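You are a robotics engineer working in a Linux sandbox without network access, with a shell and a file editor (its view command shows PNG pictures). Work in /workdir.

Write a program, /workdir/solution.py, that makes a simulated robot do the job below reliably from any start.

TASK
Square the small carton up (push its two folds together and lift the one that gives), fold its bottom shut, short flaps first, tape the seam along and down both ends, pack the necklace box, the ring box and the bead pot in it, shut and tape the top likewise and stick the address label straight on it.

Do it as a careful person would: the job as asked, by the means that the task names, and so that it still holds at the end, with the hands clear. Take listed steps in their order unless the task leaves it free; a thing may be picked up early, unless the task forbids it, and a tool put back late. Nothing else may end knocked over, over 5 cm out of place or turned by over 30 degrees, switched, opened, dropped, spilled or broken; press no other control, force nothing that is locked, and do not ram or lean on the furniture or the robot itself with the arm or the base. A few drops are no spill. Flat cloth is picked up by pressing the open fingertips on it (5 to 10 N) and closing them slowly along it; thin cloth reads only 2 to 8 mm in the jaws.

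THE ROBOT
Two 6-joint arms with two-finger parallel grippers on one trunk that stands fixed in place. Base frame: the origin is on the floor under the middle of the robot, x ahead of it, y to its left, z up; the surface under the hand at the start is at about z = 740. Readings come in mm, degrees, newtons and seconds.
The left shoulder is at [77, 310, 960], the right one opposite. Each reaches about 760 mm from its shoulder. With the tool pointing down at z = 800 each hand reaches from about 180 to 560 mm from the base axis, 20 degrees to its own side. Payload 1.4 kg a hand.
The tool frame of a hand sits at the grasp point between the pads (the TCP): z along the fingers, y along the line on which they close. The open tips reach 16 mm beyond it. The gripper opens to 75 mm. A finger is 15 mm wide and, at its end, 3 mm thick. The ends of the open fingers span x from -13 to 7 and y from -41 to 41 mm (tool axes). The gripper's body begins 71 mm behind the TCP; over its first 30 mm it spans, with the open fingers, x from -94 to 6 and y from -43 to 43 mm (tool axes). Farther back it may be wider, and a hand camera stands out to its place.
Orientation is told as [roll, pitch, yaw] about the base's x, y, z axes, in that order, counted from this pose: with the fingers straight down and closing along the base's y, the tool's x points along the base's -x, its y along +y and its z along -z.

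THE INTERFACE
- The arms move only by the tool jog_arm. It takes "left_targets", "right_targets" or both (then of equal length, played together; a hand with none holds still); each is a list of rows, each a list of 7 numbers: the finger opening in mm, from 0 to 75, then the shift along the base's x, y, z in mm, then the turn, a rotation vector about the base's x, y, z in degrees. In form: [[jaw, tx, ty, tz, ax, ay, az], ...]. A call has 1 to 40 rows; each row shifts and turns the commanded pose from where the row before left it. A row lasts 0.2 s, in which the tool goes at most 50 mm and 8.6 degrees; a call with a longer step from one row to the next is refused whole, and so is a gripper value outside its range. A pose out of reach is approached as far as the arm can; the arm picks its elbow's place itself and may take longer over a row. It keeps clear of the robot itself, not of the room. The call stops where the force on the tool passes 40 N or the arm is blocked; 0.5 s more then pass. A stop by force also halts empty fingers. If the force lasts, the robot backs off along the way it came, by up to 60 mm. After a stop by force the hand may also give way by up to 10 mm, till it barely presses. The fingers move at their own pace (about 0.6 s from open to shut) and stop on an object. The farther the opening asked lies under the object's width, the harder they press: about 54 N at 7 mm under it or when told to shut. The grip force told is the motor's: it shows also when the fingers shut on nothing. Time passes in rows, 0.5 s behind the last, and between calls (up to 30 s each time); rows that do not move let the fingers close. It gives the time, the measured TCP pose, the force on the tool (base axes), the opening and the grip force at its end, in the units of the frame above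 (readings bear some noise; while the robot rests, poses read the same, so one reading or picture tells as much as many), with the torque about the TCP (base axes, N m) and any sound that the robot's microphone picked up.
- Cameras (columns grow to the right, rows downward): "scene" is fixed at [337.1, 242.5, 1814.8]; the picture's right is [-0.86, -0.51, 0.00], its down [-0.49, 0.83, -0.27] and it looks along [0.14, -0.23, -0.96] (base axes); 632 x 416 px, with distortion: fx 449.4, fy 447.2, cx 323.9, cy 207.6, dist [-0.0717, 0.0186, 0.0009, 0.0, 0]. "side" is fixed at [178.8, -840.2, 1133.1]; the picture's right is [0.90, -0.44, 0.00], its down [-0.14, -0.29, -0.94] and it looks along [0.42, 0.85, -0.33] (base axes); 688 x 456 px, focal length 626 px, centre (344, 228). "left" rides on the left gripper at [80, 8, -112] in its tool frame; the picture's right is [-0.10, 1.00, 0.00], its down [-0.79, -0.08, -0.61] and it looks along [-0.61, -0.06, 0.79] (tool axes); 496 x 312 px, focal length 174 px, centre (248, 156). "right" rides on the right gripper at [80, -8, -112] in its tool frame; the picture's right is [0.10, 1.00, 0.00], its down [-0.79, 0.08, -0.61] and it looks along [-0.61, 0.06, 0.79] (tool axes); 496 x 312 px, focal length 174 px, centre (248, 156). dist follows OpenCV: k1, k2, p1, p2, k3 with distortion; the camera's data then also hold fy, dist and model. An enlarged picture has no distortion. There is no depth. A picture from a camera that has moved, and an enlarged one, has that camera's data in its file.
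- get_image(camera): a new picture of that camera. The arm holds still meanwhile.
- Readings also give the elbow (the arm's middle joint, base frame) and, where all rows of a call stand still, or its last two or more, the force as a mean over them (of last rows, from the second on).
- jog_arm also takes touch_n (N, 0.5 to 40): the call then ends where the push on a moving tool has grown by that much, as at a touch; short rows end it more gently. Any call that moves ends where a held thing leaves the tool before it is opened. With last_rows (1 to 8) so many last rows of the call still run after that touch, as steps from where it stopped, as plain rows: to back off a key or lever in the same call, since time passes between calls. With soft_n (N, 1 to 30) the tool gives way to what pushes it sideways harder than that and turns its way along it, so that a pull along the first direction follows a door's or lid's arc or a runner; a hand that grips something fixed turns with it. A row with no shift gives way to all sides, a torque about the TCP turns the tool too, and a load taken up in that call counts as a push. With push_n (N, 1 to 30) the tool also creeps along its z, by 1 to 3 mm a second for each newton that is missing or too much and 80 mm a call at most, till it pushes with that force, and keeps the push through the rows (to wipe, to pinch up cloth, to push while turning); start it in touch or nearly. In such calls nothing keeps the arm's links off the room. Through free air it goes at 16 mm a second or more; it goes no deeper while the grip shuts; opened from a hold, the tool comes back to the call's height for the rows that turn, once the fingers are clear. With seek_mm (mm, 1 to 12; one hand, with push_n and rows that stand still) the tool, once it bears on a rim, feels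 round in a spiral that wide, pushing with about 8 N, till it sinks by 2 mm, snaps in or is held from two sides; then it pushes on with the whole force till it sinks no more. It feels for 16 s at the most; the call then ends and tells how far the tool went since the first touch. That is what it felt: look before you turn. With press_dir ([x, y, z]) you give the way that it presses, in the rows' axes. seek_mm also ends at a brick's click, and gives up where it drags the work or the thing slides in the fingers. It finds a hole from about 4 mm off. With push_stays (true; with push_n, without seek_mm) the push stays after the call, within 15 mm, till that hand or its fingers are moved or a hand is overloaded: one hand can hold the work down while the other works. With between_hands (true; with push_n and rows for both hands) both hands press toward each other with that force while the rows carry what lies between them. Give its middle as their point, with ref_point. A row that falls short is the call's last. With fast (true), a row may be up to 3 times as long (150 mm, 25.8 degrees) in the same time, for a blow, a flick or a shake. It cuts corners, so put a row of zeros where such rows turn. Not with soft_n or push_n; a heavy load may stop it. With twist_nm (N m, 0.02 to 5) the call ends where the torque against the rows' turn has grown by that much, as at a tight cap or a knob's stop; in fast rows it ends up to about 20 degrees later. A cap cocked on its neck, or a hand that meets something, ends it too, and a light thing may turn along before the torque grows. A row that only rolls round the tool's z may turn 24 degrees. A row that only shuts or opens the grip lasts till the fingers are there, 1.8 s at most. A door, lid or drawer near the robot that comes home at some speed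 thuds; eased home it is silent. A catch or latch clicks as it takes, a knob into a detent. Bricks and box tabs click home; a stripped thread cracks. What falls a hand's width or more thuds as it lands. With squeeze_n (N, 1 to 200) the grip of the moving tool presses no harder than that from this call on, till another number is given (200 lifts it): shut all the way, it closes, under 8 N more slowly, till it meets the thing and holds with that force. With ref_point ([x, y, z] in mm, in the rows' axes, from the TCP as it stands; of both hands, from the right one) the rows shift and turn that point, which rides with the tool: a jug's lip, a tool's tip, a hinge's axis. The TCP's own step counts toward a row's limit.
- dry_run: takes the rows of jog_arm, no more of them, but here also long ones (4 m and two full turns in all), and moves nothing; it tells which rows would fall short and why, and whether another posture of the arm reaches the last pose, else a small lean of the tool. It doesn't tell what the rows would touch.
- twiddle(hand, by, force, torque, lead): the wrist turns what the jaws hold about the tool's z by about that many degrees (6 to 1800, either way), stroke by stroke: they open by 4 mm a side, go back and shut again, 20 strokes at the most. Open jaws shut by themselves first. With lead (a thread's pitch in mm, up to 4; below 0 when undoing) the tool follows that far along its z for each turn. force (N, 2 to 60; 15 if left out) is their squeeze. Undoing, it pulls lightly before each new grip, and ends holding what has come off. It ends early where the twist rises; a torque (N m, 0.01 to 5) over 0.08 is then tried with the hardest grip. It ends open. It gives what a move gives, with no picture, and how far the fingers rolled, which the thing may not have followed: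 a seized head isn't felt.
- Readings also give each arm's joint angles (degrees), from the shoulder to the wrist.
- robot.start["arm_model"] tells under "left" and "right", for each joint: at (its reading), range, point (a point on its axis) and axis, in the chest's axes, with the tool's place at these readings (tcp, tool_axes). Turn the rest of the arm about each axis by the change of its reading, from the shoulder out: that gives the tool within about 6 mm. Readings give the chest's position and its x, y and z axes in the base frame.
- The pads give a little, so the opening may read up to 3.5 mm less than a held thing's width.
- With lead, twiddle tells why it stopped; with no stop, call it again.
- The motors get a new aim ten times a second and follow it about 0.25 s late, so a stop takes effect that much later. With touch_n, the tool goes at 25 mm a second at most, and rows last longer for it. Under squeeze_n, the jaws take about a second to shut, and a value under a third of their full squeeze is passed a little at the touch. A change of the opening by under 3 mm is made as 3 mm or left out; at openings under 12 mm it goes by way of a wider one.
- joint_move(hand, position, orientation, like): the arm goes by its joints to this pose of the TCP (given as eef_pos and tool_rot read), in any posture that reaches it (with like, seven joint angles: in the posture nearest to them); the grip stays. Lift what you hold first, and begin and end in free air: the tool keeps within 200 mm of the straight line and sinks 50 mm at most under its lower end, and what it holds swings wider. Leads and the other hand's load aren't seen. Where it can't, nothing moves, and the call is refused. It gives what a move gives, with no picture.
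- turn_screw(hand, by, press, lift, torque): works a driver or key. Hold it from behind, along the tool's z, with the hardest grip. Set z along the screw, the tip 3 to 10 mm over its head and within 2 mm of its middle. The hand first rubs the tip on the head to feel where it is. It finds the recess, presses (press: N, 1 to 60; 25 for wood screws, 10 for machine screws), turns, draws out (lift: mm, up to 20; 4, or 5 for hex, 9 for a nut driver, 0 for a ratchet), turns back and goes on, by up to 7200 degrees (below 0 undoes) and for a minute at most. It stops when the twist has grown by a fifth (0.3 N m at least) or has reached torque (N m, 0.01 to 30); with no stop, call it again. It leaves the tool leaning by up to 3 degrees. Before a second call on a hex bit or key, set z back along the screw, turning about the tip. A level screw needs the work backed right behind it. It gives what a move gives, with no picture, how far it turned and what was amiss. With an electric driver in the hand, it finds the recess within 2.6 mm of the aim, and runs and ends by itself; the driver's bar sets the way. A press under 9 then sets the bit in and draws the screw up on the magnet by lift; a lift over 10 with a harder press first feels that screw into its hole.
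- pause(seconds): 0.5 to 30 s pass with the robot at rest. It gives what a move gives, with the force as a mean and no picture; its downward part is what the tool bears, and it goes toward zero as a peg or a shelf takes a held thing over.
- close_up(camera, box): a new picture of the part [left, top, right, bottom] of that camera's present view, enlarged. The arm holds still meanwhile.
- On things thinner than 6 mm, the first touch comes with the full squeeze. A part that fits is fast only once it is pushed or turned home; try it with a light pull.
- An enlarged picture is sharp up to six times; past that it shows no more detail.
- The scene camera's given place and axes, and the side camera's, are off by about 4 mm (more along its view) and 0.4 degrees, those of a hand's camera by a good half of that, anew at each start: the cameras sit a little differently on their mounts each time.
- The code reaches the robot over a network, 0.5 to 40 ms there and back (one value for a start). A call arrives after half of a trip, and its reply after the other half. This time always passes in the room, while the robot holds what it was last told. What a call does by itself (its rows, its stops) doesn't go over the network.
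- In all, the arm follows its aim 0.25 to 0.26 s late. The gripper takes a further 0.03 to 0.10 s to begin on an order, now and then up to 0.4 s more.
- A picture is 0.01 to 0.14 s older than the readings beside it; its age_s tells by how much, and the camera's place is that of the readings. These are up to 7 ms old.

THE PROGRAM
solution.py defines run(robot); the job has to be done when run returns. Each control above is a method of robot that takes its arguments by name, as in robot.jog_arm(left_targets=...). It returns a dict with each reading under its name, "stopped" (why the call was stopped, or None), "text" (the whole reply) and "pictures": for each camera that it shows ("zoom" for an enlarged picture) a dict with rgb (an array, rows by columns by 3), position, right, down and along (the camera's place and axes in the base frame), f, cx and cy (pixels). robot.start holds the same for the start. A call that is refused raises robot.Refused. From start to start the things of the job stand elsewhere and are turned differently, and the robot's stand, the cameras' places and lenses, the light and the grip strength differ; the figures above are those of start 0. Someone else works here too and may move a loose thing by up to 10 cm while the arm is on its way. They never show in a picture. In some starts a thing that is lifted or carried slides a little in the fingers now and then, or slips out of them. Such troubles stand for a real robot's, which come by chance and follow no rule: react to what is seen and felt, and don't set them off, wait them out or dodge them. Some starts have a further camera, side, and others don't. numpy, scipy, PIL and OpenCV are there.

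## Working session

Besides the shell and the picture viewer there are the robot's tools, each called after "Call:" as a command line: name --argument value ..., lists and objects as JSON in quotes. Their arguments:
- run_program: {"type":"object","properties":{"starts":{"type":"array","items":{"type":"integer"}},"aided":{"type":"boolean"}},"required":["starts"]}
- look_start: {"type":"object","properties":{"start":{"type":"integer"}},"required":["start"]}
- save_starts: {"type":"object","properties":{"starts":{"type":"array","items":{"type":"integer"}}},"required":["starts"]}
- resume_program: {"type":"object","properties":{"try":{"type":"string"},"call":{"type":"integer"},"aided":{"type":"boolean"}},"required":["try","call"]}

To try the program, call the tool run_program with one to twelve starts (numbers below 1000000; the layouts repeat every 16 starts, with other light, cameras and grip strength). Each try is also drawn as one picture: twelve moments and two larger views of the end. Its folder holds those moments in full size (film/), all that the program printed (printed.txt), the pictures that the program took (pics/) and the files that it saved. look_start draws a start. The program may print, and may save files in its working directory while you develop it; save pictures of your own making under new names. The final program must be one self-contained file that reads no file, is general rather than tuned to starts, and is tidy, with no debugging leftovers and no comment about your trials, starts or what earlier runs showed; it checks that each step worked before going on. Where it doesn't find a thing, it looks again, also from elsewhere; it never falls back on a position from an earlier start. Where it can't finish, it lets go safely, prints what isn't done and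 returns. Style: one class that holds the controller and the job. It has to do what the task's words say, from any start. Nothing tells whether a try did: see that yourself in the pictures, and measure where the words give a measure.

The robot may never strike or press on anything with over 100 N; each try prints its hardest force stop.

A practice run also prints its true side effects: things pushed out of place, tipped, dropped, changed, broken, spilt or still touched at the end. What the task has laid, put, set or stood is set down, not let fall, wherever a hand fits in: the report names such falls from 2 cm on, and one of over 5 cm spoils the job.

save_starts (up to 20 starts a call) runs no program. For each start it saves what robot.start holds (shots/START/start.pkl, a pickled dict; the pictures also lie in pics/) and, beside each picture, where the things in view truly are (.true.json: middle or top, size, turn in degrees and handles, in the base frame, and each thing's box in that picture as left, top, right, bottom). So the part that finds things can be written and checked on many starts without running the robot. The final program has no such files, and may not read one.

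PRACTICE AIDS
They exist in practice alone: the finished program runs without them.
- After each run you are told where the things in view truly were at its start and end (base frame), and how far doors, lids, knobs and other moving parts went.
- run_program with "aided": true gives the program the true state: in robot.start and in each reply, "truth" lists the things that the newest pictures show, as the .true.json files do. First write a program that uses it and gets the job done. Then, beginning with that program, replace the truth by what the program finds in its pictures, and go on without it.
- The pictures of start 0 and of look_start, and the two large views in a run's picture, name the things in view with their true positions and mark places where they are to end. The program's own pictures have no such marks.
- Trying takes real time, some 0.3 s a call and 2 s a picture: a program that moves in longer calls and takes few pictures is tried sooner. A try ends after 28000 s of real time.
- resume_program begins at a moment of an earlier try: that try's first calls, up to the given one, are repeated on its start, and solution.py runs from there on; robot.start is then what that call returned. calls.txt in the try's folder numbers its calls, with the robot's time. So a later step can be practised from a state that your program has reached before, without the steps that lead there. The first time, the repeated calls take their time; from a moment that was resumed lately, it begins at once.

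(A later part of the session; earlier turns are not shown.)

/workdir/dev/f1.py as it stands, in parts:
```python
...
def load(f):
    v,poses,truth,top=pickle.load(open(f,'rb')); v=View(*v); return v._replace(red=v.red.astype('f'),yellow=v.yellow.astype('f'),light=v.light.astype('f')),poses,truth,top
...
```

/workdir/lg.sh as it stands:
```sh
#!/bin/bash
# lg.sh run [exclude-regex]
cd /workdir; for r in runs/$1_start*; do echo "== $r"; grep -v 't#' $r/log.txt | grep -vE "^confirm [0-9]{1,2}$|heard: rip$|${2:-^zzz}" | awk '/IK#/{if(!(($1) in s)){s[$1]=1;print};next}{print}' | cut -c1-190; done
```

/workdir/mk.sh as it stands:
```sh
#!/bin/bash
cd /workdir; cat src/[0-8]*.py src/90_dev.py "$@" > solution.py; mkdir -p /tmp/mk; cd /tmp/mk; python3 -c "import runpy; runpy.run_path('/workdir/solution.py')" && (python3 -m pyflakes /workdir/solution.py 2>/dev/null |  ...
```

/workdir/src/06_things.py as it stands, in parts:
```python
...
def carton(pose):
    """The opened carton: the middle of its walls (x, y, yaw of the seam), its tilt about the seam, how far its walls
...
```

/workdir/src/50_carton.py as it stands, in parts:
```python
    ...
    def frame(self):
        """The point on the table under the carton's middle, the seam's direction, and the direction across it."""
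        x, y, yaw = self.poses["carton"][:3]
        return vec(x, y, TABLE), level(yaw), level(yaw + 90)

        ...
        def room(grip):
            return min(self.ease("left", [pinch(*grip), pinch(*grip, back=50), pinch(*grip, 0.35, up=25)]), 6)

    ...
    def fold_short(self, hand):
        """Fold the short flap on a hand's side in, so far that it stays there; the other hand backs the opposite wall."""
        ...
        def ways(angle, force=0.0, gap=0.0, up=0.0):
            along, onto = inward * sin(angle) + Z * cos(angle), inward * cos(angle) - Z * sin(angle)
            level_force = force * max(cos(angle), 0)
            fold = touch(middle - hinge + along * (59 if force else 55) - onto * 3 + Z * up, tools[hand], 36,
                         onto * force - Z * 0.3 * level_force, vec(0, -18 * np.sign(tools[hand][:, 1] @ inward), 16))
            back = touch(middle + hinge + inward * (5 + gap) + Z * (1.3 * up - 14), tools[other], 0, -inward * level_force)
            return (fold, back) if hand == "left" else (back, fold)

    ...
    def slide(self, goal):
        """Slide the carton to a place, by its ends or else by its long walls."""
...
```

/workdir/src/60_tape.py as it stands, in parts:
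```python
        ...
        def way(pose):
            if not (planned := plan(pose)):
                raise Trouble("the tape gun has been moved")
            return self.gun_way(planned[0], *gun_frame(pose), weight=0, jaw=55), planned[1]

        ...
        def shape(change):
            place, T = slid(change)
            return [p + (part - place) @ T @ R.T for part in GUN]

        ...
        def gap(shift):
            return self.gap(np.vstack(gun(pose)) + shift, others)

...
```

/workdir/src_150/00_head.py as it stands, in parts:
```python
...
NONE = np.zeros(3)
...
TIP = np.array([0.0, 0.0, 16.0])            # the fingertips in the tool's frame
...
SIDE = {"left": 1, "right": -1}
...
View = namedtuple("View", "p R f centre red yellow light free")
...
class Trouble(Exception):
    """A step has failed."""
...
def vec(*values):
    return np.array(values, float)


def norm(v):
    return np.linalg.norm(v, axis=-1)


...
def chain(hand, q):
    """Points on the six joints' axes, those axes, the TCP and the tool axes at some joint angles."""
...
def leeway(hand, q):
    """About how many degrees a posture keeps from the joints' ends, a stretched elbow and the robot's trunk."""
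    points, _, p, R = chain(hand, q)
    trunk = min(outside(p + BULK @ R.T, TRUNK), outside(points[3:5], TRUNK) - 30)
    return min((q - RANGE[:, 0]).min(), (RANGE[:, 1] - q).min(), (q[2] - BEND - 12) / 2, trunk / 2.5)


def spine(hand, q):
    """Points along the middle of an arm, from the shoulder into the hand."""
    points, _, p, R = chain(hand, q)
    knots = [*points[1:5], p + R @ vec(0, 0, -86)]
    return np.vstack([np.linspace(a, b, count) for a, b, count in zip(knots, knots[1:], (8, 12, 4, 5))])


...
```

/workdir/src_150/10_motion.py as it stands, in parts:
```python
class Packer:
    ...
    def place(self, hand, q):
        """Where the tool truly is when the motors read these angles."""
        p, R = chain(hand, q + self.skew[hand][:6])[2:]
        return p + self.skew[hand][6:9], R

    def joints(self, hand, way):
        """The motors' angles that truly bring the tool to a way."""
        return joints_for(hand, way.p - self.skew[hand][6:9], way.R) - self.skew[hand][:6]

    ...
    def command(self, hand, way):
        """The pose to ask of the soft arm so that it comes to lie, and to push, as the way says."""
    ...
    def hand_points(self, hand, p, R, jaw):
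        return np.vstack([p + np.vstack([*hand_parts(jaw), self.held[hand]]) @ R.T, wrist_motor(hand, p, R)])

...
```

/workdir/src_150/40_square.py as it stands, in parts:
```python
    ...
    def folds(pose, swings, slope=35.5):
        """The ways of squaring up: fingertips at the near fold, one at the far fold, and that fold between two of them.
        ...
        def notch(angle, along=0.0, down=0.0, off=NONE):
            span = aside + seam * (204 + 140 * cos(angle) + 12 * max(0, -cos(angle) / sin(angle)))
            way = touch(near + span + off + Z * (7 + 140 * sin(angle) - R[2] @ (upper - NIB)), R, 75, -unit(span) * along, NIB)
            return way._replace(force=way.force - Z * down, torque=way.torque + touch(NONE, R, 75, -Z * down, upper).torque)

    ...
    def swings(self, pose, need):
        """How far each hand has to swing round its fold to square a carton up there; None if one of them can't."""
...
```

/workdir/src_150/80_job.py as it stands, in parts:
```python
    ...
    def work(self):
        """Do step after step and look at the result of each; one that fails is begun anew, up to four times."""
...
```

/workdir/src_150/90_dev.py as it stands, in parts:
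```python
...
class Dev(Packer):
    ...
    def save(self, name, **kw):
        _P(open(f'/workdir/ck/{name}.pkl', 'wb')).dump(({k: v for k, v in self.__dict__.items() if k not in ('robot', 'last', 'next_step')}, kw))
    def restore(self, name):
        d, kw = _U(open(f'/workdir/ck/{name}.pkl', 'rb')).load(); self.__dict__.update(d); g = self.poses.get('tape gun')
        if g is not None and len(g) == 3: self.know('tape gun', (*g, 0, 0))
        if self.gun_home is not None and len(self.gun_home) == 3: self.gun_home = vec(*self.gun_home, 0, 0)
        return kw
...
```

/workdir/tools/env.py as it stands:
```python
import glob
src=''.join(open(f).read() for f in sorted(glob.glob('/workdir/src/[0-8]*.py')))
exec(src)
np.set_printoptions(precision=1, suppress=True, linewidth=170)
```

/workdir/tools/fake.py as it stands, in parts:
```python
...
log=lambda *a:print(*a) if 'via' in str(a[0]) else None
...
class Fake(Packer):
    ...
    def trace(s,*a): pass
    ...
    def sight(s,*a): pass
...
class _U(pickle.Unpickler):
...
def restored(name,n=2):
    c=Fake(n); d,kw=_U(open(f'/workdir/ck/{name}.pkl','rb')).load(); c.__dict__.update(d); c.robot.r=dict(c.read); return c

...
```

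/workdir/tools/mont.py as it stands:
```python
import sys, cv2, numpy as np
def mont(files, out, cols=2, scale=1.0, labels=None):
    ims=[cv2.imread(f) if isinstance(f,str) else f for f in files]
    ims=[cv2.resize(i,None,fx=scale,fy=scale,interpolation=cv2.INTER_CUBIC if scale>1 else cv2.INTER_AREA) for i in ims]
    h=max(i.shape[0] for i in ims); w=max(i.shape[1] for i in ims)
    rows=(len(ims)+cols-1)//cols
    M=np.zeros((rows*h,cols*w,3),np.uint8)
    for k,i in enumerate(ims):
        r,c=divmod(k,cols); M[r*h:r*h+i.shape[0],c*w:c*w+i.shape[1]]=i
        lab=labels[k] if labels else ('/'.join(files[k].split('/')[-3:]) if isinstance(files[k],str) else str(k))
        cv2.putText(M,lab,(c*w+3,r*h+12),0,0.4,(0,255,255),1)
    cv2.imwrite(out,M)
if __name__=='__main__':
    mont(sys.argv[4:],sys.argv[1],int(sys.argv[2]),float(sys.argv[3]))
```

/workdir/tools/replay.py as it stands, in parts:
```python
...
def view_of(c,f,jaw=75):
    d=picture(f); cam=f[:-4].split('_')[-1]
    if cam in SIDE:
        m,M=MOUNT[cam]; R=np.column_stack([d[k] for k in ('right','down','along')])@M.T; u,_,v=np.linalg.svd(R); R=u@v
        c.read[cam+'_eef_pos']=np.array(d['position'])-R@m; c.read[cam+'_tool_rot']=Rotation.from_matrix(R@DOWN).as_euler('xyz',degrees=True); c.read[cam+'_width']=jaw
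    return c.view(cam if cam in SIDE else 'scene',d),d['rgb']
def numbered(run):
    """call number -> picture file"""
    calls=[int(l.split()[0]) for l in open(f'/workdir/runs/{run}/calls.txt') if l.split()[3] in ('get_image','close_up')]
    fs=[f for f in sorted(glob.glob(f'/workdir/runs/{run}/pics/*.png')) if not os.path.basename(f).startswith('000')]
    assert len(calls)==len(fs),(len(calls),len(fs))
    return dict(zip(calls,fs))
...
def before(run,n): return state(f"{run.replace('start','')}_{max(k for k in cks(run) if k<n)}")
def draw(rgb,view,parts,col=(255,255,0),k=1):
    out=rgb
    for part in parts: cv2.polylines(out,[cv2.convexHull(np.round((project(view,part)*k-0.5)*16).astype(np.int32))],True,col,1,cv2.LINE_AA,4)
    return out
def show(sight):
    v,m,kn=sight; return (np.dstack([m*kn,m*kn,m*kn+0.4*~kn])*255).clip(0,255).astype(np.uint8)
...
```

```bash
cd /workdir && cat tools/replay.py; cat > /tmp/t.py <<'EOF'
exec(open('/workdir/tools/fake.py').read())
np.set_printoptions(precision=1,suppress=True,linewidth=200)
import glob
c=restored('153_93_188',13); print(c.poses['carton'],c.skew)
def ap(l,r):
    for h,w in (('left',l),('right',r)): q=c.joints(h,w); print(h,q,round(leeway(h,q),1))
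    raise Trouble()
c.approach=ap
for hand in ('right','left'):
    try: c.fold_short(hand)
    except Trouble: pass
S=[]
for f in sorted(glob.glob('/workdir/ck/1[35][237]_*_*.pkl')):
    k=tuple(f.split('/')[-1].split('_')[:2])
    if k in [s[0] for s in S]: continue
    d,_=_U(open(f,'rb')).load()
    if d['surveyed']: S.append((k,d['skew']))
for h in SIDE:
    a=np.array([s[1][h] for s in S]); print(h,len(a),'\n',a.mean(0),'\n',a.std(0),'\n',a.min(0),'\n',a.max(0))
pickle.dump(S,open('/workdir/skews.pkl','wb'))
EOF
python3 /tmp/t.py
```

```text
exec(open('/workdir/tools/fake.py').read().split('class Fake(')[0])
import glob, os
class _U(pickle.Unpickler):
    def persistent_load(self, n): return globals()[n]
_S=pickle.load(open('/workdir/shots/0/start.pkl','rb'))
def _mount(h):
    c=Packer(FakeRobot(0)); p,R=c.reading(h); pic=_S['pictures'][h]
    return R.T@(np.array(pic['position'])-p), R.T@np.column_stack([pic[k] for k in ('right','down','along')])
MOUNT={h:_mount(h) for h in SIDE}
def picture(f):
    d=json.load(open(f[:-4]+'.json')); d['rgb']=cv2.imread(f)[...,::-1]; return d
def state(ck):
    c=Packer(FakeRobot(0)); d,kw=_U(open(f'/workdir/ck/{ck}.pkl','rb')).load(); c.__dict__.update(d); return c
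def view_of(c,f,jaw=75):
    d=picture(f); cam=f[:-4].split('_')[-1]
    if cam in SIDE:
        m,M=MOUNT[cam]; R=np.column_stack([d[k] for k in ('right','down','along')])@M.T; u,_,v=np.linalg.svd(R); R=u@v
        c.read[cam+'_eef_pos']=np.array(d['position'])-R@m; c.read[cam+'_tool_rot']=Rotation.from_matrix(R@DOWN).as_euler('xyz',degrees=True); c.read[cam+'_width']=jaw
    return c.view(cam if cam in SIDE else 'scene',d),d['rgb']
def numbered(run):
    """call number -> picture file"""
    calls=[int(l.split()[0]) for l in open(f'/workdir/runs/{run}/calls.txt') if l.split()[3] in ('get_image','close_up')]
    fs=[f for f in sorted(glob.glob(f'/workdir/runs/{run}/pics/*.png')) if not os.path.basename(f).startswith('000')]
    assert len(calls)==len(fs),(len(calls),len(fs))
    return dict(zip(calls,fs))
def cks(run): return sorted(int(f.split('_')[-1][:-4]) for f in glob.glob(f"/workdir/ck/{run.replace('start','')}_*.pkl"))
def before(run,n): return state(f"{run.replace('start','')}_{max(k for k in cks(run) if k<n)}")
def draw(rgb,view,parts,col=(255,255,0),k=1):
    out=rgb
    for part in parts: cv2.polylines(out,[cv2.convexHull(np.round((project(view,part)*k-0.5)*16).astype(np.int32))],True,col,1,cv2.LINE_AA,4)
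    return out
def show(sight):
    v,m,kn=sight; return (np.dstack([m*kn,m*kn,m*kn+0.4*~kn])*255).clip(0,255).astype(np.uint8)
import sys; sys.path.insert(0,'/workdir/tools')
from mont import mont
_state=state
def state(ck):
    c=_state(ck); g=c.poses.get('tape gun')
    if g is not None and len(g)==3: c.know('tape gun',(*g,0,0))
    if c.gun_home is not None and len(c.gun_home)==3: c.gun_home=vec(*c.gun_home,0,0)
    return c
[ 473.2 -168.7  -53.5    0.   -26.2    0.     0.     0.    -3.     0. ] {'left': array([ -0.4,  -0.1,   0.4,  -0.3,   1. ,   1.2, -20.6,  11.2,  -0.5,   2.8,   2.2,  -1. ]), 'right': array([  0.4,  -0.2,  -0.3,  -1.4,   1.1,   0.1, -23.9,  12. ,   1.2,   3.4,   4.9,  -0.8])}
left [ 48.9  24.8  79.7  42.6 103.5  84.4] 27.0
right [ -0.   53.   15.9  88.   68.1 -30.6] -4.9
left [ 49.1  32.5  54.9  59.8 103.6  84.6] 14.6
right [ -2.3  46.3  41.1  70.3  67.1 -32.8] 7.7
left 37 
 [-0.3 -0.1  0.4 -0.1  0.5 -0.4 -2.8 -1.4 -0.9  0.6 -0.3 -0.3] 
 [ 0.4  0.2  0.3  1.7  1.5  1.9 11.1  6.9  1.9  2.4  1.5  2.3] 
 [ -1.2  -0.5  -0.2  -4.1  -2.5  -3.5 -27.9 -15.3  -6.3  -3.7  -3.4  -8.1] 
 [ 0.5  0.4  1.   2.4  2.9  4.7 16.2 14.5  2.7  5.6  3.   5.9]
right 37 
 [ 0.1 -0.2  0.3  0.5 -0.2 -0.7  2.7 -2.7  0.8  1.5  0.4 -0.4] 
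 [ 0.5  0.2  0.4  2.2  1.7  1.8 13.1  5.4  2.2  2.5  1.6  1.9] 
 [ -0.9  -0.7  -0.3  -3.4  -3.5  -5.  -23.9 -11.5  -3.3  -5.4  -2.8  -5.2] 
 [ 1.3  0.1  1.2  3.1  2.5  1.8 24.5 12.   5.7  6.5  4.9  5. ]
```

```bash
cd /workdir && cat > /tmp/t.py <<'EOF'
exec(open('/workdir/tools/replay.py').read())
np.set_printoptions(precision=1,suppress=True,linewidth=200)
out=[]
for run,n,name in (('153_start97',593,'carton'),('153_start95',666,'carton'),('153_start101',434,'carton'),('153_start101',444,'carton')):
    N=numbered(run); c=before(run,n); d=pickle.load(open(f'/workdir/runs/{run}/v{n:03d}.pkl','rb'))
    c.poses=d[1]; v,rgb=view_of(c,N[n]); v=View(*[np.array(a,np.float32) if getattr(a,'dtype',0)==np.float16 else a for a in d[0]])
    s=c.sight(v,name); cv2.imwrite(f'/tmp/a{n}.png',draw(rgb.copy(),v,carton(c.poses['carton']))[...,::-1]); cv2.imwrite(f'/tmp/b{n}.png',show(s)[...,::-1]); out+=[f'/tmp/a{n}.png',f'/tmp/b{n}.png']
    print(run,c.poses['carton'],rgb.shape)
mont('/tmp/m.png',4,0.6,out) if 0 else os.system('python3 tools/mont.py /tmp/m.png 4 0.55 '+' '.join(out))
EOF
python3 /tmp/t.py
```

```text
153_start97 [ 442.  -104.   -37.     0.    -1.1   85.    85.    38.    38.    90. ] (415, 632, 3)
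153_start95 [ 444.7 -105.8  -38.1    0.     1.4   90.    90.    90.    90.    90. ] (415, 632, 3)
153_start101 [ 494.3 -190.   -52.1    0.    -2.1    0.    28.     0.    -3.    90. ] (415, 632, 3)
153_start101 [ 527.1 -223.   -48.1    0.    -0.9    0.    70.     0.    -3.    90. ] (415, 632, 3)
```

View /tmp/m.png

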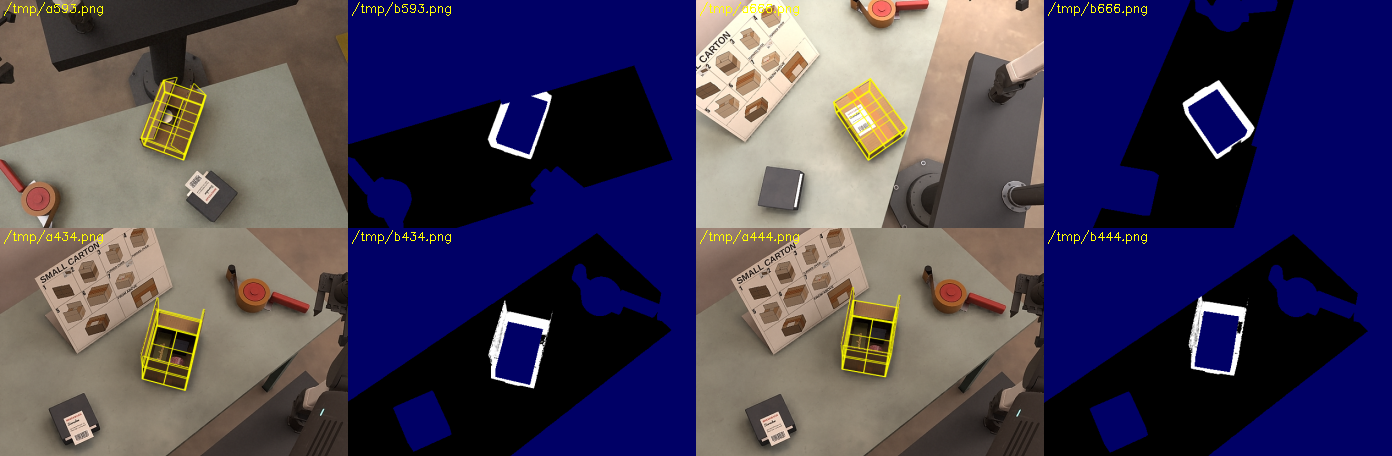

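```bash
cd /workdir && sed -n '/^STEP #367/,/^STEP #445/p' runs/153_start101/log.txt | sed 's/ wall None.*//' | cut -c1-200; grep -n -A14 '^42[0-9] ' runs/153_start101/calls.txt | sed -n 1,26p | tr '\n' ';'; ls runs/153_start101/film; cat > /tmp/t.py <<'EOF'
exec(open('/workdir/tools/replay.py').read())
N=numbered('153_start101'); fs=[N[k] for k in N if 374<k<445]; print([(k,N[k].split('/')[-1]) for k in N if 374<k<445])
out=[]
for k in (434,444):
    im=cv2.imread(N[k]); h,w=im.shape[:2]; cv2.imwrite(f'/tmp/c{k}.png',cv2.resize(im[h//2-100:h//2+110,w//2-150:w//2+150],None,fx=2,fy=2)); out.append(f'/tmp/c{k}.png')
r=[f for f in fs if 'right' in f]
os.system('python3 tools/mont.py /tmp/m.png 2 1 '+' '.join(out+r[-1:]+[r[2]]))
EOF
python3 /tmp/t.py
```

```text
STEP #367 765s pack the ring box
seen ring box [400.4   3.6 -42.1  90. ] 0.07
seen ring box [399.3   4.4 -41.6  90. ] 0.07
confirm 0
down 25 [-0.7  3.1  3.7]
inside ring box [ 19.7 -26.4   0.5] 90.0 0.08
   m#387 0.10 [ 483 -179  -52    0   -2    0    0    0   -3   90] 
STEP #388 804s pack the bead pot
seen bead pot [350.6 207.3  -3.    0. ] 0.16
seen bead pot [350.8 207.6   2.4   0. ] 0.3
seen bead pot [378.3  40.9   2.8   0. ] 0.09
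seen bead pot [378.6  39.6   4.1   0. ] 0.11
confirm 0
down -21 [-4.2 -0.1 -2.8]
inside bead pot [-28.3 -25.8 -27. ] 0.0 0.2
   m#424 0.09 [ 491 -189  -51    0   -1    0    0    0   -3   90] 
STEP #425 883s fold the top's right flap
confirm 165
   flaps [ 495.5 -191.8  -52.1    0.    -1.3    0.    28.     0.    -3.    90. ] against [ 495.5 -191.8  -52.1    0.    -1.3    0.    70.     0.    -3.    90. ]
   m#434 0.17 [ 494 -190  -52    0   -2    0   28    0   -3   90] 
STEP #435 914s fold the top's right flap
confirm 0
   m#444 0.23 [ 527 -223  -48    0   -1    0   70    0   -3   90] 
STEP #445 946s slide the carton to where it can fold the top's left flap
420:420 877.2 s jog_arm;421:421 879.5 s jog_arm;422:422 879.5 s get_image;423:423 882.7 s jog_arm;424:424 882.8 s close_up;425:425 883.0 s close_up;426:426 886.5 s jog_arm;427:427 892.2 s jog_arm;428:428 892.2 s close_up;429:429 893.9 s jog_arm;430-430 900.5 s jog_arm;431-431 904.2 s jog_arm;432-432 908.1 s jog_arm;433-433 913.9 s jog_arm;434-434 914.0 s close_up;435-435 914.9 s close_up;436-436 918.4 s jog_arm;437-437 924.1 s jog_arm;438-438 924.1 s close_up;439-439 925.7 s jog_arm;440-440 932.3 s jog_arm;441-441 936.2 s jog_arm;442-442 940.0 s jog_arm;443-443 945.9 s jog_arm;00_0s.png
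01_40s.png
02_81s.png
03_109s.png
04_160s.png
05_239s.png
06_345s.png
07_483s.png
08_685s.png
09_804s.png
10_961s.png
11_1077s.png
[(378, '426_zoom.png'), (385, '433_right.png'), (387, '436_zoom.png'), (388, '437_zoom.png'), (391, '440_left.png'), (395, '444_left.png'), (406, '456_right.png'), (410, '460_right.png'), (415, '465_zoom.png'), (422, '472_right.png'), (424, '474_zoom.png'), (425, '475_zoom.png'), (428, '478_zoom.png'), (434, '485_zoom.png'), (435, '486_zoom.png'), (438, '489_zoom.png'), (444, '495_zoom.png')]
```

View /tmp/m.png

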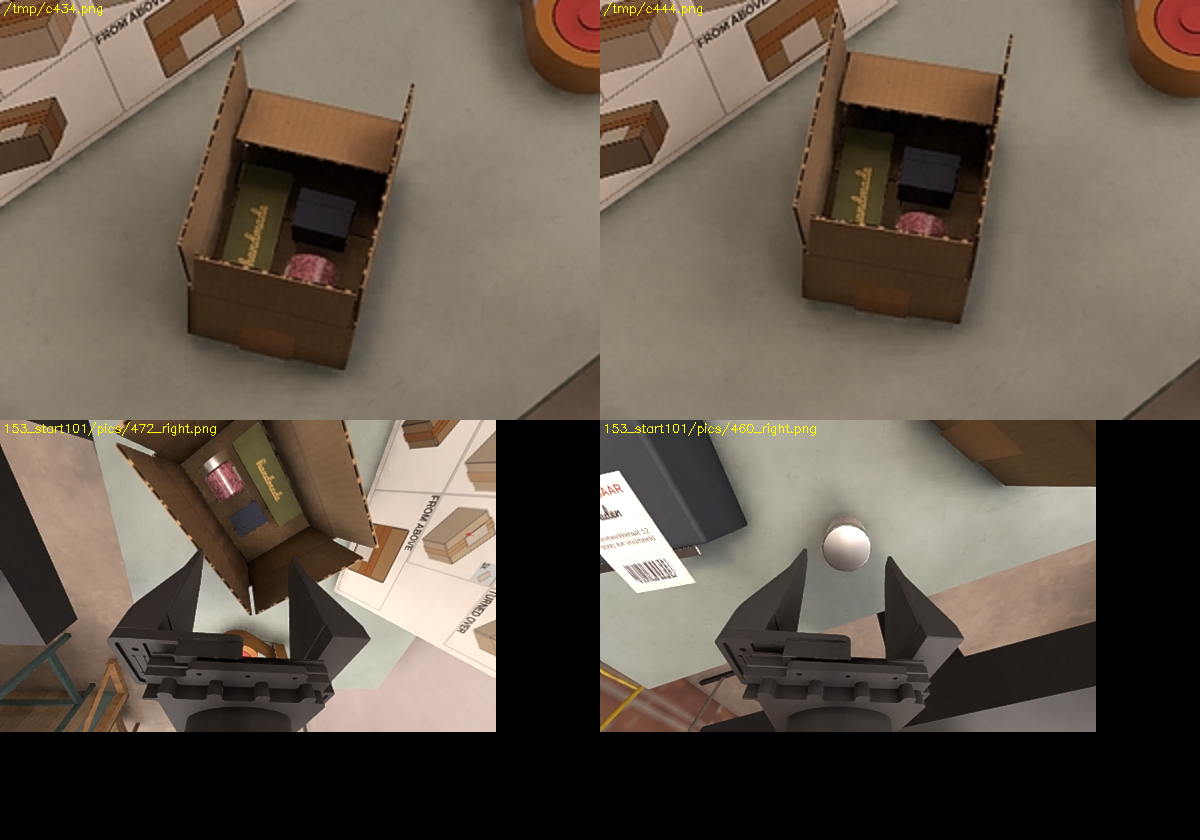

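```bash
cd /workdir && cat > /tmp/t.py <<'EOF'
exec(open('/workdir/tools/fake.py').read())
np.set_printoptions(precision=1,suppress=True,linewidth=200)
for ck in ('153_94_295','153_94_333','153_96_'+'0'):
  try: c=restored(ck,14)
  except Exception: continue
  print(c.poses['carton'],c.poses['feeder'],c.rolling)
  def go(hand,ways,**k):
    print(hand,len(ways))
    for w in ways[-12:]:
        q=c.joints(hand,w); pts=c.hand_points(hand,*w[:3]); o,s,a=c.frame(); F=np.column_stack([s,a,Z])
        if hand=='left': print('  tip',(w.p+w.R@TIP-o)@F,'z',w.R[:,2]@F*10,'x',w.R[:,0]@F*10,q.round(),round(c.gap(pts,['carton'])),round(c.gap(spine(hand,q),['carton'])),round(c.gap(pts,['feeder','label'])),w.jaw)
    c.way[hand]=ways[-1]
    if hand=='left': raise Trouble()
  c.go=go; c.strayed=lambda h:False
  try: c.slide(c.rolling)
  except Trouble: pass
EOF
python3 /tmp/t.py; sed -n 295,305p runs/153_start94/calls.txt | tr '\n' ';'; ls runs/153_start94/film
```

```text
[ 443.  -110.6  -36.9    0.    -1.2   90.    90.    90.    90.     0. ] [574.4  35.    2.1] [ 430. -235.  -54.]
right 11
left 18
  tip [-369.6  479.8  170.3] z [ 3.4  6.1 -7.1] x [-5.3 -5.  -6.9] [-27.   3. 123.   6.  87. -13.] 100 100 100 0
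  tip [-309.7  468.9  181.7] z [ 4.8  6.1 -6.3] x [-5.8 -3.2 -7.5] [-20.   3. 125.  -2.  85. -16.] 100 100 100 0
  tip [-251.2  446.9  195.7] z [ 6.2  5.7 -5.4] x [-5.9 -1.2 -8. ] [-12.   3. 126. -10.  83. -20.] 100 100 100 0
  tip [-196.5  414.1  212. ] z [ 7.4  5.  -4.5] x [-5.5  0.7 -8.3] [ -5.   3. 128. -17.  82. -23.] 100 100 100 0
  tip [-147.8  371.1  230.4] z [ 8.5  4.  -3.5] x [-4.7  2.4 -8.5] [  2.   3. 130. -25.  80. -26.] 100 100 100 0
  tip [-107.2  319.3  250.7] z [ 9.3  2.8 -2.5] x [-3.4  4.  -8.5] [ 10.   3. 131. -33.  78. -29.] 100 100 100 0
  tip [-76.4 260.3 272.5] z [ 9.8  1.4 -1.4] x [-1.9  5.2 -8.3] [ 17.   3. 133. -41.  77. -33.] 100 100 100 0
  tip [-56.8 196.1 295.4] z [10.  -0.2 -0.4] x [-0.2  6.1 -7.9] [ 24.   3. 134. -49.  75. -36.] 100 100 100 0
  tip [-49.5 129.2 319. ] z [ 9.8 -1.7  0.7] x [ 1.7  6.5 -7.4] [ 32.   3. 136. -56.  74. -39.] 100 100 100 0
  tip [-54.8  62.  343. ] z [ 9.3 -3.2  1.7] x [ 3.5  6.6 -6.7] [ 39.   3. 138. -64.  72. -42.] 100 100 100 0
  tip [-74.6   8.6 228.5] z [ 9.1 -4.  -1.3] x [ 2.1  6.9 -6.9] [ 47.   9. 142. -56.  75. -45.] 48 100 100 0
  tip [-128.   -31.7  123.1] z [ 7.8 -4.5 -4.2] x [ 0.9  7.6 -6.4] [ 54.  15. 147. -49.  77. -48.] 21 100 100 0
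[ 431.6 -128.4  -39.7    0.    -0.5   90.    90.    90.    90.     0. ] [574.4  35.    2.1] [ 430. -235.  -54.]
right 11
left 19
  tip [-337.9  351.2  137.1] z [ 4.8  2.9 -8.3] x [-7.  -4.5 -5.6] [-14.  -3. 131.  17.  76. -16.] 100 100 100 0
  tip [-306.7  339.2  130.8] z [ 5.3  2.9 -8. ] x [-7.4 -3.  -6. ] [ -8.  -2. 134.  10.  77. -19.] 100 100 100 0
  tip [-276.6  322.4  126.2] z [ 5.9  2.8 -7.6] x [-7.5 -1.4 -6.4] [ -2.  -2. 137.   2.  78. -22.] 100 100 100 0
  tip [-248.4  300.9  123.5] z [ 6.5  2.6 -7.2] x [-7.4  0.1 -6.7] [  4.  -1. 140.  -5.  79. -25.] 100 100 100 0
  tip [-222.9  275.1  122.6] z [ 7.1  2.3 -6.7] x [-7.   1.6 -6.9] [ 11.  -1. 143. -12.  80. -27.] 100 100 100 0
  tip [-200.9  245.4  123.5] z [ 7.6  1.8 -6.2] x [-6.4  3.  -7. ] [ 17.  -0. 146. -20.  81. -30.] 100 100 100 0
  tip [-183.1  212.5  126.1] z [ 8.1  1.3 -5.7] x [-5.6  4.2 -7.1] [ 23.   0. 149. -27.  82. -33.] 100 100 100 0
  tip [-169.9  177.   130.5] z [ 8.6  0.7 -5.1] x [-4.6  5.3 -7.1] [ 29.   1. 151. -34.  84. -36.] 100 100 100 0
  tip [-149.1  129.5  129.3] z [ 8.7 -0.7 -4.9] x [-3.4  6.3 -7. ] [ 36.   5. 150. -38.  82. -39.] 65 100 99 0
  tip [-134.7   78.2  127.7] z [ 8.6 -2.  -4.7] x [-2.1  7.  -6.8] [ 43.   8. 149. -41.  80. -42.] 28 100 100 0
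  tip [-127.5   24.1  125.6] z [ 8.3 -3.3 -4.5] x [-0.6  7.5 -6.6] [ 49.  12. 147. -45.  78. -46.] 21 100 100 0
  tip [-128.   -31.7  123.1] z [ 7.8 -4.5 -4.2] x [ 0.9  7.6 -6.4] [ 56.  15. 146. -48.  76. -49.] 21 100 100 0
295 570.5 s close_up;296 578.6 s jog_arm;297 589.9 s jog_arm;298 592.2 s jog_arm;299 593.5 s jog_arm;300 595.0 s jog_arm;301 596.3 s jog_arm;302 598.7 s jog_arm;303 600.2 s jog_arm;304 606.5 s jog_arm;305 610.9 s jog_arm;00_0s.png
01_38s.png
02_83s.png
03_146s.png
04_213s.png
05_315s.png
06_454s.png
07_631s.png
08_837s.png
09_1030s.png
10_1207s.png
11_1393s.pngTraceback (most recent call last):
  File "/tmp/t.py", line 6, in <module>
    print(c.poses['carton'],c.poses['feeder'],c.rolling)
          ~~~~~~~^^^^^^^^^^
KeyError: 'carton'
```

```bash
cd /workdir && cat > /tmp/t.py <<'EOF'
exec(open('/workdir/tools/fake.py').read())
np.set_printoptions(precision=1,suppress=True,linewidth=200)
c=restored('153_94_295',14)
def go(hand,ways,**k):
    if hand=='left':
        a,b=[c.joints(hand,w) for w in ways[-2:]]; o,s,ac=c.frame(); F=np.column_stack([s,ac,Z])
        for t in np.linspace(0,1,10):
            q=a+(b-a)*t; p,R=c.place(hand,q); print((p+R@TIP-o)@F,c.room(hand,q,0),round(c.gap(c.hand_points(hand,p,R,0),['carton'])))
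        raise Trouble()
    c.way[hand]=ways[-1]
c.go=go; c.strayed=lambda h:False
try: c.slide(c.rolling)
except Trouble: pass
print(list(c.things))
EOF
python3 /tmp/t.py
```

```text
[-74.6   8.6 228.5] [143.4 299.2  89.  143.8  93.2 123.5 115.1 164.9 578.4 577.4 486.6  26.  206.2 186.8 218.3 258.5  87.8  85.6] 48
[-79.    3.2 216.1] [135.3 305.   84.1 142.   86.6 122.3 106.6 162.3 576.  572.6 482.7  13.8 204.4 184.9 214.5 257.1  89.1  87.3] 36
[-83.8  -1.9 203.9] [127.3 310.8  79.2 141.   79.6 120.6  97.7 160.1 574.  568.6 479.6   1.6 203.2 183.9 211.5 256.4  90.5  85.7] 24
[-89.   -6.9 191.9] [119.6 316.8  74.3 140.8  73.3 119.7  88.3 158.3 572.8 565.3 477.4 -10.4 201.7 184.2 209.2 256.4  91.8  84.2] 12
[-94.6 -11.6 180. ] [112.1 322.8  69.4 141.3  67.9 119.8  79.3 156.9 572.4 562.8 476.  -22.2 200.7 185.7 207.6 257.   93.1  82.6] 0
[-100.5  -16.2  168.2] [104.9 328.9  64.5 142.6  63.4 120.7  70.8 155.2 572.6 561.  475.5 -28.8 200.2 188.6 205.6 258.3  94.4  81. ] -7
[-106.9  -20.4  156.7] [ 97.9 335.   59.6 144.6  59.9 122.5  62.7 153.  573.4 560.1 475.7 -22.5 200.2 192.6 204.4 260.2  95.2  79.5] 0
[-113.6  -24.5  145.3] [ 91.1 341.1  54.7 147.1  57.5 125.   55.3 151.2 575.1 559.9 476.6 -15.8 200.3 197.7 204.  262.8  95.8  77.9] 6
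[-120.6  -28.2  134.1] [ 84.6 347.2  49.8 150.2  56.3 128.1  48.6 149.7 577.5 560.6 478.2  -8.7 200.5 203.9 204.3 265.9  96.4  70. ] 13
[-128.   -31.7  123.1] [ 78.3 353.4  45.  153.8  56.3 131.9  42.3 148.7 580.7 561.7 480.6  -1.4 201.2 211.  204.2 269.6  96.9  57.2] 21
['feeder', 'bead pot', 'label', 'ring box', 'necklace box', 'tape gun', 'carton']
```

```bash
cd /workdir && grep -l "passed its limit" runs/1[0-9][0-9]_*/log.txt | while read f; do echo $f $(grep "TROUBLE.*passed its limit" $f | sed 's/.*one) //' | cut -c1-70); done | tail -12; cat > /tmp/t.py <<'EOF'
exec(open('/workdir/tools/fake.py').read())
np.set_printoptions(precision=1,suppress=True,linewidth=200)
import glob
for s,lay,pose in ((91,11,(442.1,-191.2,-86.9)),(102,6,(451.6,-131.4,-78.8)),(96,0,None),(100,4,None)):
    n=sorted(int(f.split('_')[-1][:-4]) for f in glob.glob(f'/workdir/ck/153_{s}_*'))[1]
    c=restored(f'153_{s}_{n}',lay)
    if pose is None:
        l=[l for l in open(f'/workdir/runs/153_start{s}/log.txt') if l.startswith('dragged')][-1]; pose=[float(x) for x in l.split('[')[-1].strip(']\n ').split()]
    pose=vec(*pose); sw=c.swings(pose,6) or c.swings(pose,2); stop,edge,notch=c.folds(pose,sw); print(s,pose,sw)
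    for st in ((45,8,1),(65,5,3),(88,3.5,5),(105,2,7),(120,.5,7),(135,0,7)):
        w=notch(*st); q=c.joints('right',w); pts,h,p,R=chain('right',q); J=np.vstack([np.cross(h,p-pts).T/1000,h.T]); 
        print('  ',st,q.round(),round(leeway('right',q)),(np.abs(np.linalg.inv(J.T)[:3])@vec(1,1,1,.15,.15,.15)).round(1),round(norm(c.command('right',w)[0]-c.command('right',w._replace(force=NONE,torque=NONE))[0])))
EOF
python3 /tmp/t.py
```

```text
runs/112_start53/log.txt ['square_up:1167', 'bend_over:1183', 'move:1866', 'move:519', 'play:54
runs/112_start58/log.txt ['square_up:1167', 'bend_over:1183', 'move:1866', 'move:519', 'play:54
runs/137_start89/log.txt ['move_gun:1595', 'lift_gun:1564', 'go:548', 'move:1944', 'move:545',
runs/153_start102/log.txt ['square_up:1247', 'bend_over:1265', 'go:589', 'move:2097', 'move:586'
runs/153_start91/log.txt ['square_up:1247', 'bend_over:1263', 'move:2097', 'move:586', 'play:61
91 [ 442.1 -191.2  -86.9] [20, 16]
   (45, 8, 1) [-20.  35.  91.  56.  53. -66.] 32 [9.7 7.7 3.8] 45
   (65, 5, 3) [-15.  29.  94.  55.  53. -60.] 33 [9.6 7.  4. ] 25
   (88, 3.5, 5) [ -7.  24.  98.  50.  53. -50.] 36 [9.2 5.9 4.2] 18
   (105, 2, 7) [ -1.  22. 102.  44.  54. -43.] 38 [8.9 5.  4.2] 21
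   (120, 0.5, 7) [  4.  23. 105.  38.  54. -37.] 40 [9.  4.2 4.2] 23
   (135, 0, 7) [  8.  25. 108.  30.  55. -33.] 41 [9.1 3.7 4.2] 25Traceback (most recent call last):
  File "/tmp/t.py", line 9, in <module>
    pose=vec(*pose); sw=c.swings(pose,6) or c.swings(pose,2); stop,edge,notch=c.folds(pose,sw); print(s,pose,sw)
                                                                              ~~~~~~~^^^^^^^^^
  File "<string>", line 1136, in folds
TypeError: 'NoneType' object is not subscriptable
```

```bash
cd /workdir && grep STEP runs/153_start102/log.txt | head -4; grep STEP runs/153_start91/log.txt | head -4; cat > dev/split.py <<'EOF'
def main(c,n):
    c.restore(CK[n]); c.adrift=set(); mv=c.move
    def move(left=None,right=None,**kw):
        names=[f.name for f in traceback.extract_stack()]
        if SPLIT not in names or 'travel' in names: return mv(left,right,**kw)
        L,R=[[] if w is None else [w] if isinstance(w,Way) else list(w) for w in (left,right)]
        for k in range(max(len(L),len(R))):
            try: mv(L[min(k,len(L)-1)] if L else None,R[min(k,len(R)-1)] if R else None,**kw)
            finally: c.show(hands=[h for h,w in zip(SIDE,(L,R)) if w]); c.trace('   ')
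    c.move=move; c.work()
EOF
cat > dev/a.py <<'EOF'
CK={'102':'153_102_63','91':'153_91_63'}
SPLIT='bend_over'; STOP[0]='stand the'
EOF
ls ck | grep -E '^153_(102|91)_[0-9]{1,2}\.'
```

```text
STEP #0 0s find all things
STEP #43 80s lay the tape gun ready
STEP #62 105s square the carton up
STEP #128 234s stand the carton with its bottom up
STEP #0 0s find all things
STEP #42 78s lay the tape gun ready
STEP #61 106s square the carton up
STEP #126 232s square the carton up
153_102_0.pkl
153_102_43.pkl
153_102_62.pkl
153_91_0.pkl
153_91_42.pkl
153_91_61.pkl
```

```bash
cd /workdir && sed -i 's/102_63/102_62/;s/91_63/91_61/' dev/a.py && ./mk.sh dev/split.py dev/a.py
```

```text
built
```

Call:
resume_program --try "153_start91" --call 61 --aided true

```text
start 91: the program ran to its end; ended at 107 s after 0 calls; force stops 0; side effects: none; picture: runs/154_start91/film.png
truly, at the start (base frame, mm): necklace box middle [412.0, 84.0, 753.0], turned 177.0 degrees; small carton inside top [379.0, -292.0, 813.0], turned -63.0 degrees; ring box middle [364.0, -50.0, 758.0], turned 149.0 degrees; bead pot middle [404.0, 209.0, 767.0], turned 14.0 degrees; address label middle [556.0, 36.0, 815.0], turned -127.0 degrees; small carton front bottom flap middle [342.0, -310.0, 742.0], turned to 0.0 degrees (shut 90.0, open 0.0); small carton left bottom flap middle [332.0, -282.0, 748.0], turned to 0.0 degrees (shut 90.0, open 0.0); small carton back bottom flap middle [405.0, -435.0, 751.0], turned to 0.0 degrees (shut 90.0, open 0.0); small carton left wall middle [405.0, -245.0, 748.0], turned to 2.0 degrees (shut 90.0, open 0.0); small carton back wall middle [482.0, -396.0, 751.0], turned to 178.0 degrees (shut 90.0, open 0.0); small carton right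 bottom flap middle [422.0, -460.0, 744.0], turned to -0.0 degrees (shut 90.0, open 0.0); small carton left top flap middle [479.0, -208.0, 748.0], turned to 0.0 degrees (shut 90.0, open 0.0); small carton front top flap middle [496.0, -233.0, 742.0], turned to 0.0 degrees (shut 90.0, open 0.0); small carton back top flap middle [559.0, -358.0, 751.0], turned to 0.0 degrees (shut 90.0, open 0.0); red tape gun middle [498.0, -563.0, 769.0], turned 5.0 degrees
truly, at the end (base frame, mm): necklace box middle [412.0, 84.0, 753.0], turned 177.0 degrees; small carton inside top [380.0, -294.0, 817.0], turned -63.0 degrees; ring box middle [364.0, -50.0, 758.0], turned 149.0 degrees; bead pot middle [404.0, 209.0, 767.0], turned 14.0 degrees; address label middle [556.0, 36.0, 815.0], turned -127.0 degrees; small carton back bottom flap middle [405.0, -436.0, 749.0], turned to 0.0 degrees (shut 90.0, open 0.0); small carton right bottom flap middle [422.0, -461.0, 742.0], turned to 0.0 degrees (shut 90.0, open 0.0); small carton front bottom flap middle [342.0, -311.0, 745.0], turned to 0.0 degrees (shut 90.0, open 0.0); small carton left bottom flap middle [332.0, -282.0, 753.0], turned to 0.0 degrees (shut 90.0, open 0.0); red tape gun middle [496.0, -565.0, 770.0], turned 26.0 degrees; small carton back wall middle [482.0, -397.0, 749.0], turned to 178.0 degrees (shut 90.0, open 0.0); small carton left wall middle [406.0, -245.0, 753.0], turned to 2.0 degrees (shut 90.0, open 0.0)
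truly, parts that move: small carton front bottom flap turns from 90 (shut) to 0 (open) degrees: 0 at the start, 0 to 0 on the way, 0 at the end; small carton left bottom flap turns from 90 (shut) to 0 (open) degrees: 0 at the start, 0 to 0 on the way, 0 at the end; small carton back bottom flap turns from 90 (shut) to 0 (open) degrees: 0 at the start, 0 to 0 on the way, 0 at the end; small carton left wall turns from 90 (shut) to 0 (open) degrees: 2 at the start, 2 to 2 on the way, 2 at the end; small carton back wall turns from 90 (shut) to 0 (open) degrees: 178 at the start, 178 to 178 on the way, 178 at the end; small carton right bottom flap turns from 90 (shut) to 0 (open) degrees: -0 at the start, -0 to -0 on the way, 0 at the end; small carton left top flap turns from 90 (shut) to 0 (open) degrees: 0 at the start, 0 to 0 on the way, 0 at the end; small carton front top flap turns from 90 (shut) to 0 (open) degrees: 0 at the start, 0 to 0 on the way, 0 at the end
FAILED AttributeError("Can't get local object 'main.<locals>.move'")
```

```bash
cd /workdir && ./lg.sh 154 '^seen' | sed 's/ bot .* top [^[]*/ /' | cut -c1-220
```

```text
== runs/154_start91
run:2176 main:2189 work:2050 next_step:2161 save:2116 AttributeError("Can't get local object 'main.<locals>.move'")
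END cpu 0.01
```

```bash
cd /workdir && sed -i "s/if k not in ('robot', 'last', 'next_step')}/if k not in ('robot', 'last') and not callable(v)}/" src/90_dev.py && ./mk.sh dev/split.py dev/a.py
```

```text
built
```

Call:
resume_program --try "153_start91" --call 61 --aided true

```text
start 91: the program ran to its end; ended at 235 s after 80 calls; force stops 0; side effects: none; picture: runs/155_start91/film.png
truly, at the start (base frame, mm): necklace box middle [412.0, 84.0, 753.0], turned 177.0 degrees; small carton inside top [379.0, -292.0, 813.0], turned -63.0 degrees; ring box middle [364.0, -50.0, 758.0], turned 149.0 degrees; bead pot middle [404.0, 209.0, 767.0], turned 14.0 degrees; address label middle [556.0, 36.0, 815.0], turned -127.0 degrees; small carton front bottom flap middle [342.0, -310.0, 742.0], turned to 0.0 degrees (shut 90.0, open 0.0); small carton left bottom flap middle [332.0, -282.0, 748.0], turned to 0.0 degrees (shut 90.0, open 0.0); small carton back bottom flap middle [405.0, -435.0, 751.0], turned to 0.0 degrees (shut 90.0, open 0.0); small carton left wall middle [405.0, -245.0, 748.0], turned to 2.0 degrees (shut 90.0, open 0.0); small carton back wall middle [482.0, -396.0, 751.0], turned to 178.0 degrees (shut 90.0, open 0.0); small carton right bottom flap middle [422.0, -460.0, 744.0], turned to -0.0 degrees (shut 90.0, open 0.0); small carton left top flap middle [479.0, -208.0, 748.0], turned to 0.0 degrees (shut 90.0, open 0.0); small carton front top flap middle [496.0, -233.0, 742.0], turned to 0.0 degrees (shut 90.0, open 0.0); small carton back top flap middle [559.0, -358.0, 751.0], turned to 0.0 degrees (shut 90.0, open 0.0); red tape gun middle [498.0, -563.0, 769.0], turned 5.0 degrees
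truly, at the end (base frame, mm): small carton middle [434.0, -174.0, 742.0], turned -67.0 degrees; necklace box middle [376.0, 287.0, 753.0], turned 178.0 degrees; small carton inside top [393.0, -192.0, 813.0], turned -67.0 degrees; ring box middle [495.0, 167.0, 758.0], turned 155.0 degrees; bead pot middle [404.0, 209.0, 767.0], turned 14.0 degrees; address label middle [556.0, 36.0, 815.0], turned -127.0 degrees; small carton right bottom flap middle [403.0, -312.0, 812.0], turned to 0.0 degrees (shut 90.0, open 0.0); small carton back bottom flap middle [364.0, -231.0, 883.0], turned to 0.0 degrees (shut 90.0, open 0.0); red tape gun middle [486.0, -564.0, 769.0], turned 33.0 degrees; small carton right wall middle [478.0, -280.0, 812.0], turned to 79.7 degrees (shut 90.0, open 0.0); small carton back wall middle [444.0, -197.0, 883.0], turned to 100.3 degrees (shut 90.0, open 0.0); small carton front bottom flap middle [355.0, -208.0, 742.0], turned to 0.8 degrees (shut 90.0, open 0.0)
truly, parts that move: small carton front bottom flap turns from 90 (shut) to 0 (open) degrees: 0 at the start, 0 to 0.8 on the way, 0.8 at the end; small carton left bottom flap turns from 90 (shut) to 0 (open) degrees: 0 at the start, 0 to 0 on the way, 0 at the end; small carton back bottom flap turns from 90 (shut) to 0 (open) degrees: 0 at the start, 0 to 0 on the way, 0 at the end; small carton left wall turns from 90 (shut) to 0 (open) degrees: 2 at the start, 2 to 135 on the way, 79.7 at the end; small carton back wall turns from 90 (shut) to 0 (open) degrees: 178 at the start, 45 to 178 on the way, 100.3 at the end; small carton right bottom flap turns from 90 (shut) to 0 (open) degrees: -0 at the start, -0 to -0 on the way, 0 at the end; small carton left top flap turns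 from 90 (shut) to 0 (open) degrees: 0 at the start, 0 to 0 on the way, 0 at the end; small carton front top flap turns from 90 (shut) to 0 (open) degrees: 0 at the start, 0 to 0 on the way, 0 at the end
```

```bash
cd /workdir && ./lg.sh 155 '^seen' | sed 's/ bot .* top [^[]*/ /' | cut -c1-220
```

```text
== runs/155_start91
STEP #61 106s square the carton up
dragged [ 426.2 -280.8  -63. ] [ 440. -170.  -88.] [ 440.2 -191.6  -86.1]
flat 337.4
span 23 321.69
#114  l tip=[405.3 -77.7 738.5] err=[-10.5   1.   -3.2] dr=2.2 F=[ 1.9 -4.3 -7.9] want=[ 0.3 -4.  -6. ] w=0.0 q=[35. 51. 98.  3. 70. 59.]
#114  r tip=[ 450.3 -331.3  865.4] err=[ 6.2 -8.8 -0.4] dr=2.5 F=[-1.5  6.2 -3.9] want=[-1.1  4.9 -3. ] w=74.9 q=[-15.  29.  93.  55.  54. -61.]
    wall 53.1 [405.3 -77.7 738.5] [ 450.3 -331.3  865.4] [(16, 9), (35, 7)]
#116  l tip=[405.3 -77.7 738.2] err=[-10.6   1.2  -3.2] dr=2.4 F=[ 1.8 -4.  -7.5] want=[ 0.3 -4.  -6. ] w=0.0 q=[ 34.  51. 103.  -8.  67.  60.]
#116  r tip=[ 454.1 -284.4  884.9] err=[ 13.7 -16.    6.1] dr=5.8 F=[-1.7  4.1 -8.8] want=[-0.9  3.4 -5. ] w=74.9 q=[ -7.  23.  97.  49.  56. -52.]
    wall 73.8 [405.3 -77.7 738.2] [ 454.1 -284.4  884.9] [(19, 9), (38, 10)]
#118  l tip=[405.4 -77.5 737.9] err=[-10.6   1.5  -3.3] dr=2.5 F=[ 2.6 -8.  -9.1] want=[ 0.3 -4.  -6. ] w=0.0 q=[ 33.  52. 106. -15.  65.  61.]
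#118  r tip=[ 437.2 -232.6  879.5] err=[-0.7 -2.   5.4] dr=1.0 F=[-0.2  1.2 -6.5] want=[-0.6  1.9 -7. ] w=74.9 q=[ -1.  21. 102.  45.  54. -43.]
    wall 99.3 [405.4 -77.5 737.9] [ 437.2 -232.6  879.5] [(21, 12), (25, 7)]
#120  l tip=[407.8 -76.3 738.8] err=[-8.2  2.7 -2.4] dr=2.2 F=[ 4.7 -3.1 -2.8] want=[0. 0. 0.] w=0.0 q=[ 33.  52. 106. -15.  65.  62.]
    wall 99.4 [407.8 -76.3 738.8] [ 437.  -232.4  879.5] [(8, 6), (25, 7)]
#122  l tip=[407.4  22.7 897. ] err=[-1.7 -2.  -4.3] dr=0.5 F=[-0.6  0.3  1.3] want=[0. 0. 0.] w=0.0 q=[ 21.  20. 115.  11.  58.  52.]
    wall 98.2 [407.4  22.7 897. ] [ 437.  -231.9  878.9] [(5, 1), (24, 6)]
#124  r tip=[ 424.8 -198.9  862.3] err=[-11.1   1.7   2.1] dr=2.1 F=[ 1.8 -1.  -5.2] want=[-0.2  0.5 -7. ] w=74.9 q=[  4.  22. 106.  40.  54. -37.]
    wall 117.7 [407.4  22.6 896.7] [ 424.8 -198.9  862.3] [(5, 1), (25, 6)]
#126  r tip=[ 422.8 -183.7  837.1] err=[-11.5  -7.   -0.8] dr=2.8 F=[ 0.6  2.3 -9.2] want=[ 0.  0. -7.] w=74.9 q=[  7.  24. 108.  34.  56. -35.]
    wall 135.0 [407.5  22.6 896.8] [ 422.8 -183.7  837.1] [(5, 1), (20, 10)]
#128  r tip=[ 430.1 -200.   854.6] err=[-5.8  0.6 -5.6] dr=1.4 F=[ 0.3 -0.2  1.4] want=[ 0.  0. -2.] w=74.6 q=[  4.  23. 106.  38.  55. -38.]
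    wall 126.2 [407.5  22.6 896.9] [ 430.1 -200.   854.6] [(5, 2), (6, 1)]
#130  r tip=[ 439.7 -229.9  872.7] err=[ 1.8  0.7 -1.4] dr=0.4 F=[ 1.3 -1.4 -0.5] want=[ 0.  0. -1.] w=74.6 q=[ -1.  23. 102.  44.  54. -43.]
    wall 111.2 [407.5  22.6 897. ] [ 439.7 -229.9  872.7] [(5, 1), (3, 2)]
#132  r tip=[ 442.1 -262.8  882. ] err=[2.  0.7 3.1] dr=1.0 F=[-0.3  0.4  0.6] want=[0. 0. 0.] w=74.6 q=[ -6.  23.  99.  49.  53. -49.]
    wall 95.7 [407.6  22.6 897. ] [ 442.1 -262.8  882. ] [(5, 1), (4, 1)]
#134  r tip=[ 441.2 -291.4  880.9] err=[-0.9  1.1  1. ] dr=0.3 F=[ 1.4 -0.2  0.9] want=[0. 0. 0.] w=74.6 q=[-10.  25.  96.  54.  53. -55.]
    wall 79.9 [407.6  22.6 897.1] [ 441.2 -291.4  880.9] [(5, 2), (2, 2)]
#136  r tip=[ 442.6 -316.7  937.1] err=[-1.2  0.8  1.2] dr=0.3 F=[-0.2  0.1  1. ] want=[0. 0. 0.] w=74.6 q=[-14.  25.  83.  70.  53. -60.]
    wall 79.7 [407.7  22.6 897.1] [ 442.6 -316.7  937.1] [(5, 1), (2, 1)]
   m#140 0.01 [ 445 -193  -67   90    8    0    0    0    0    0] [ 446.  -194.6  -67.3] wall 79.7 
moved tape gun [ 490.6 -571.8   34.     0.     0. ] 0.11
STEP #141 234s stand the carton with its bottom up
END cpu 7.29
```

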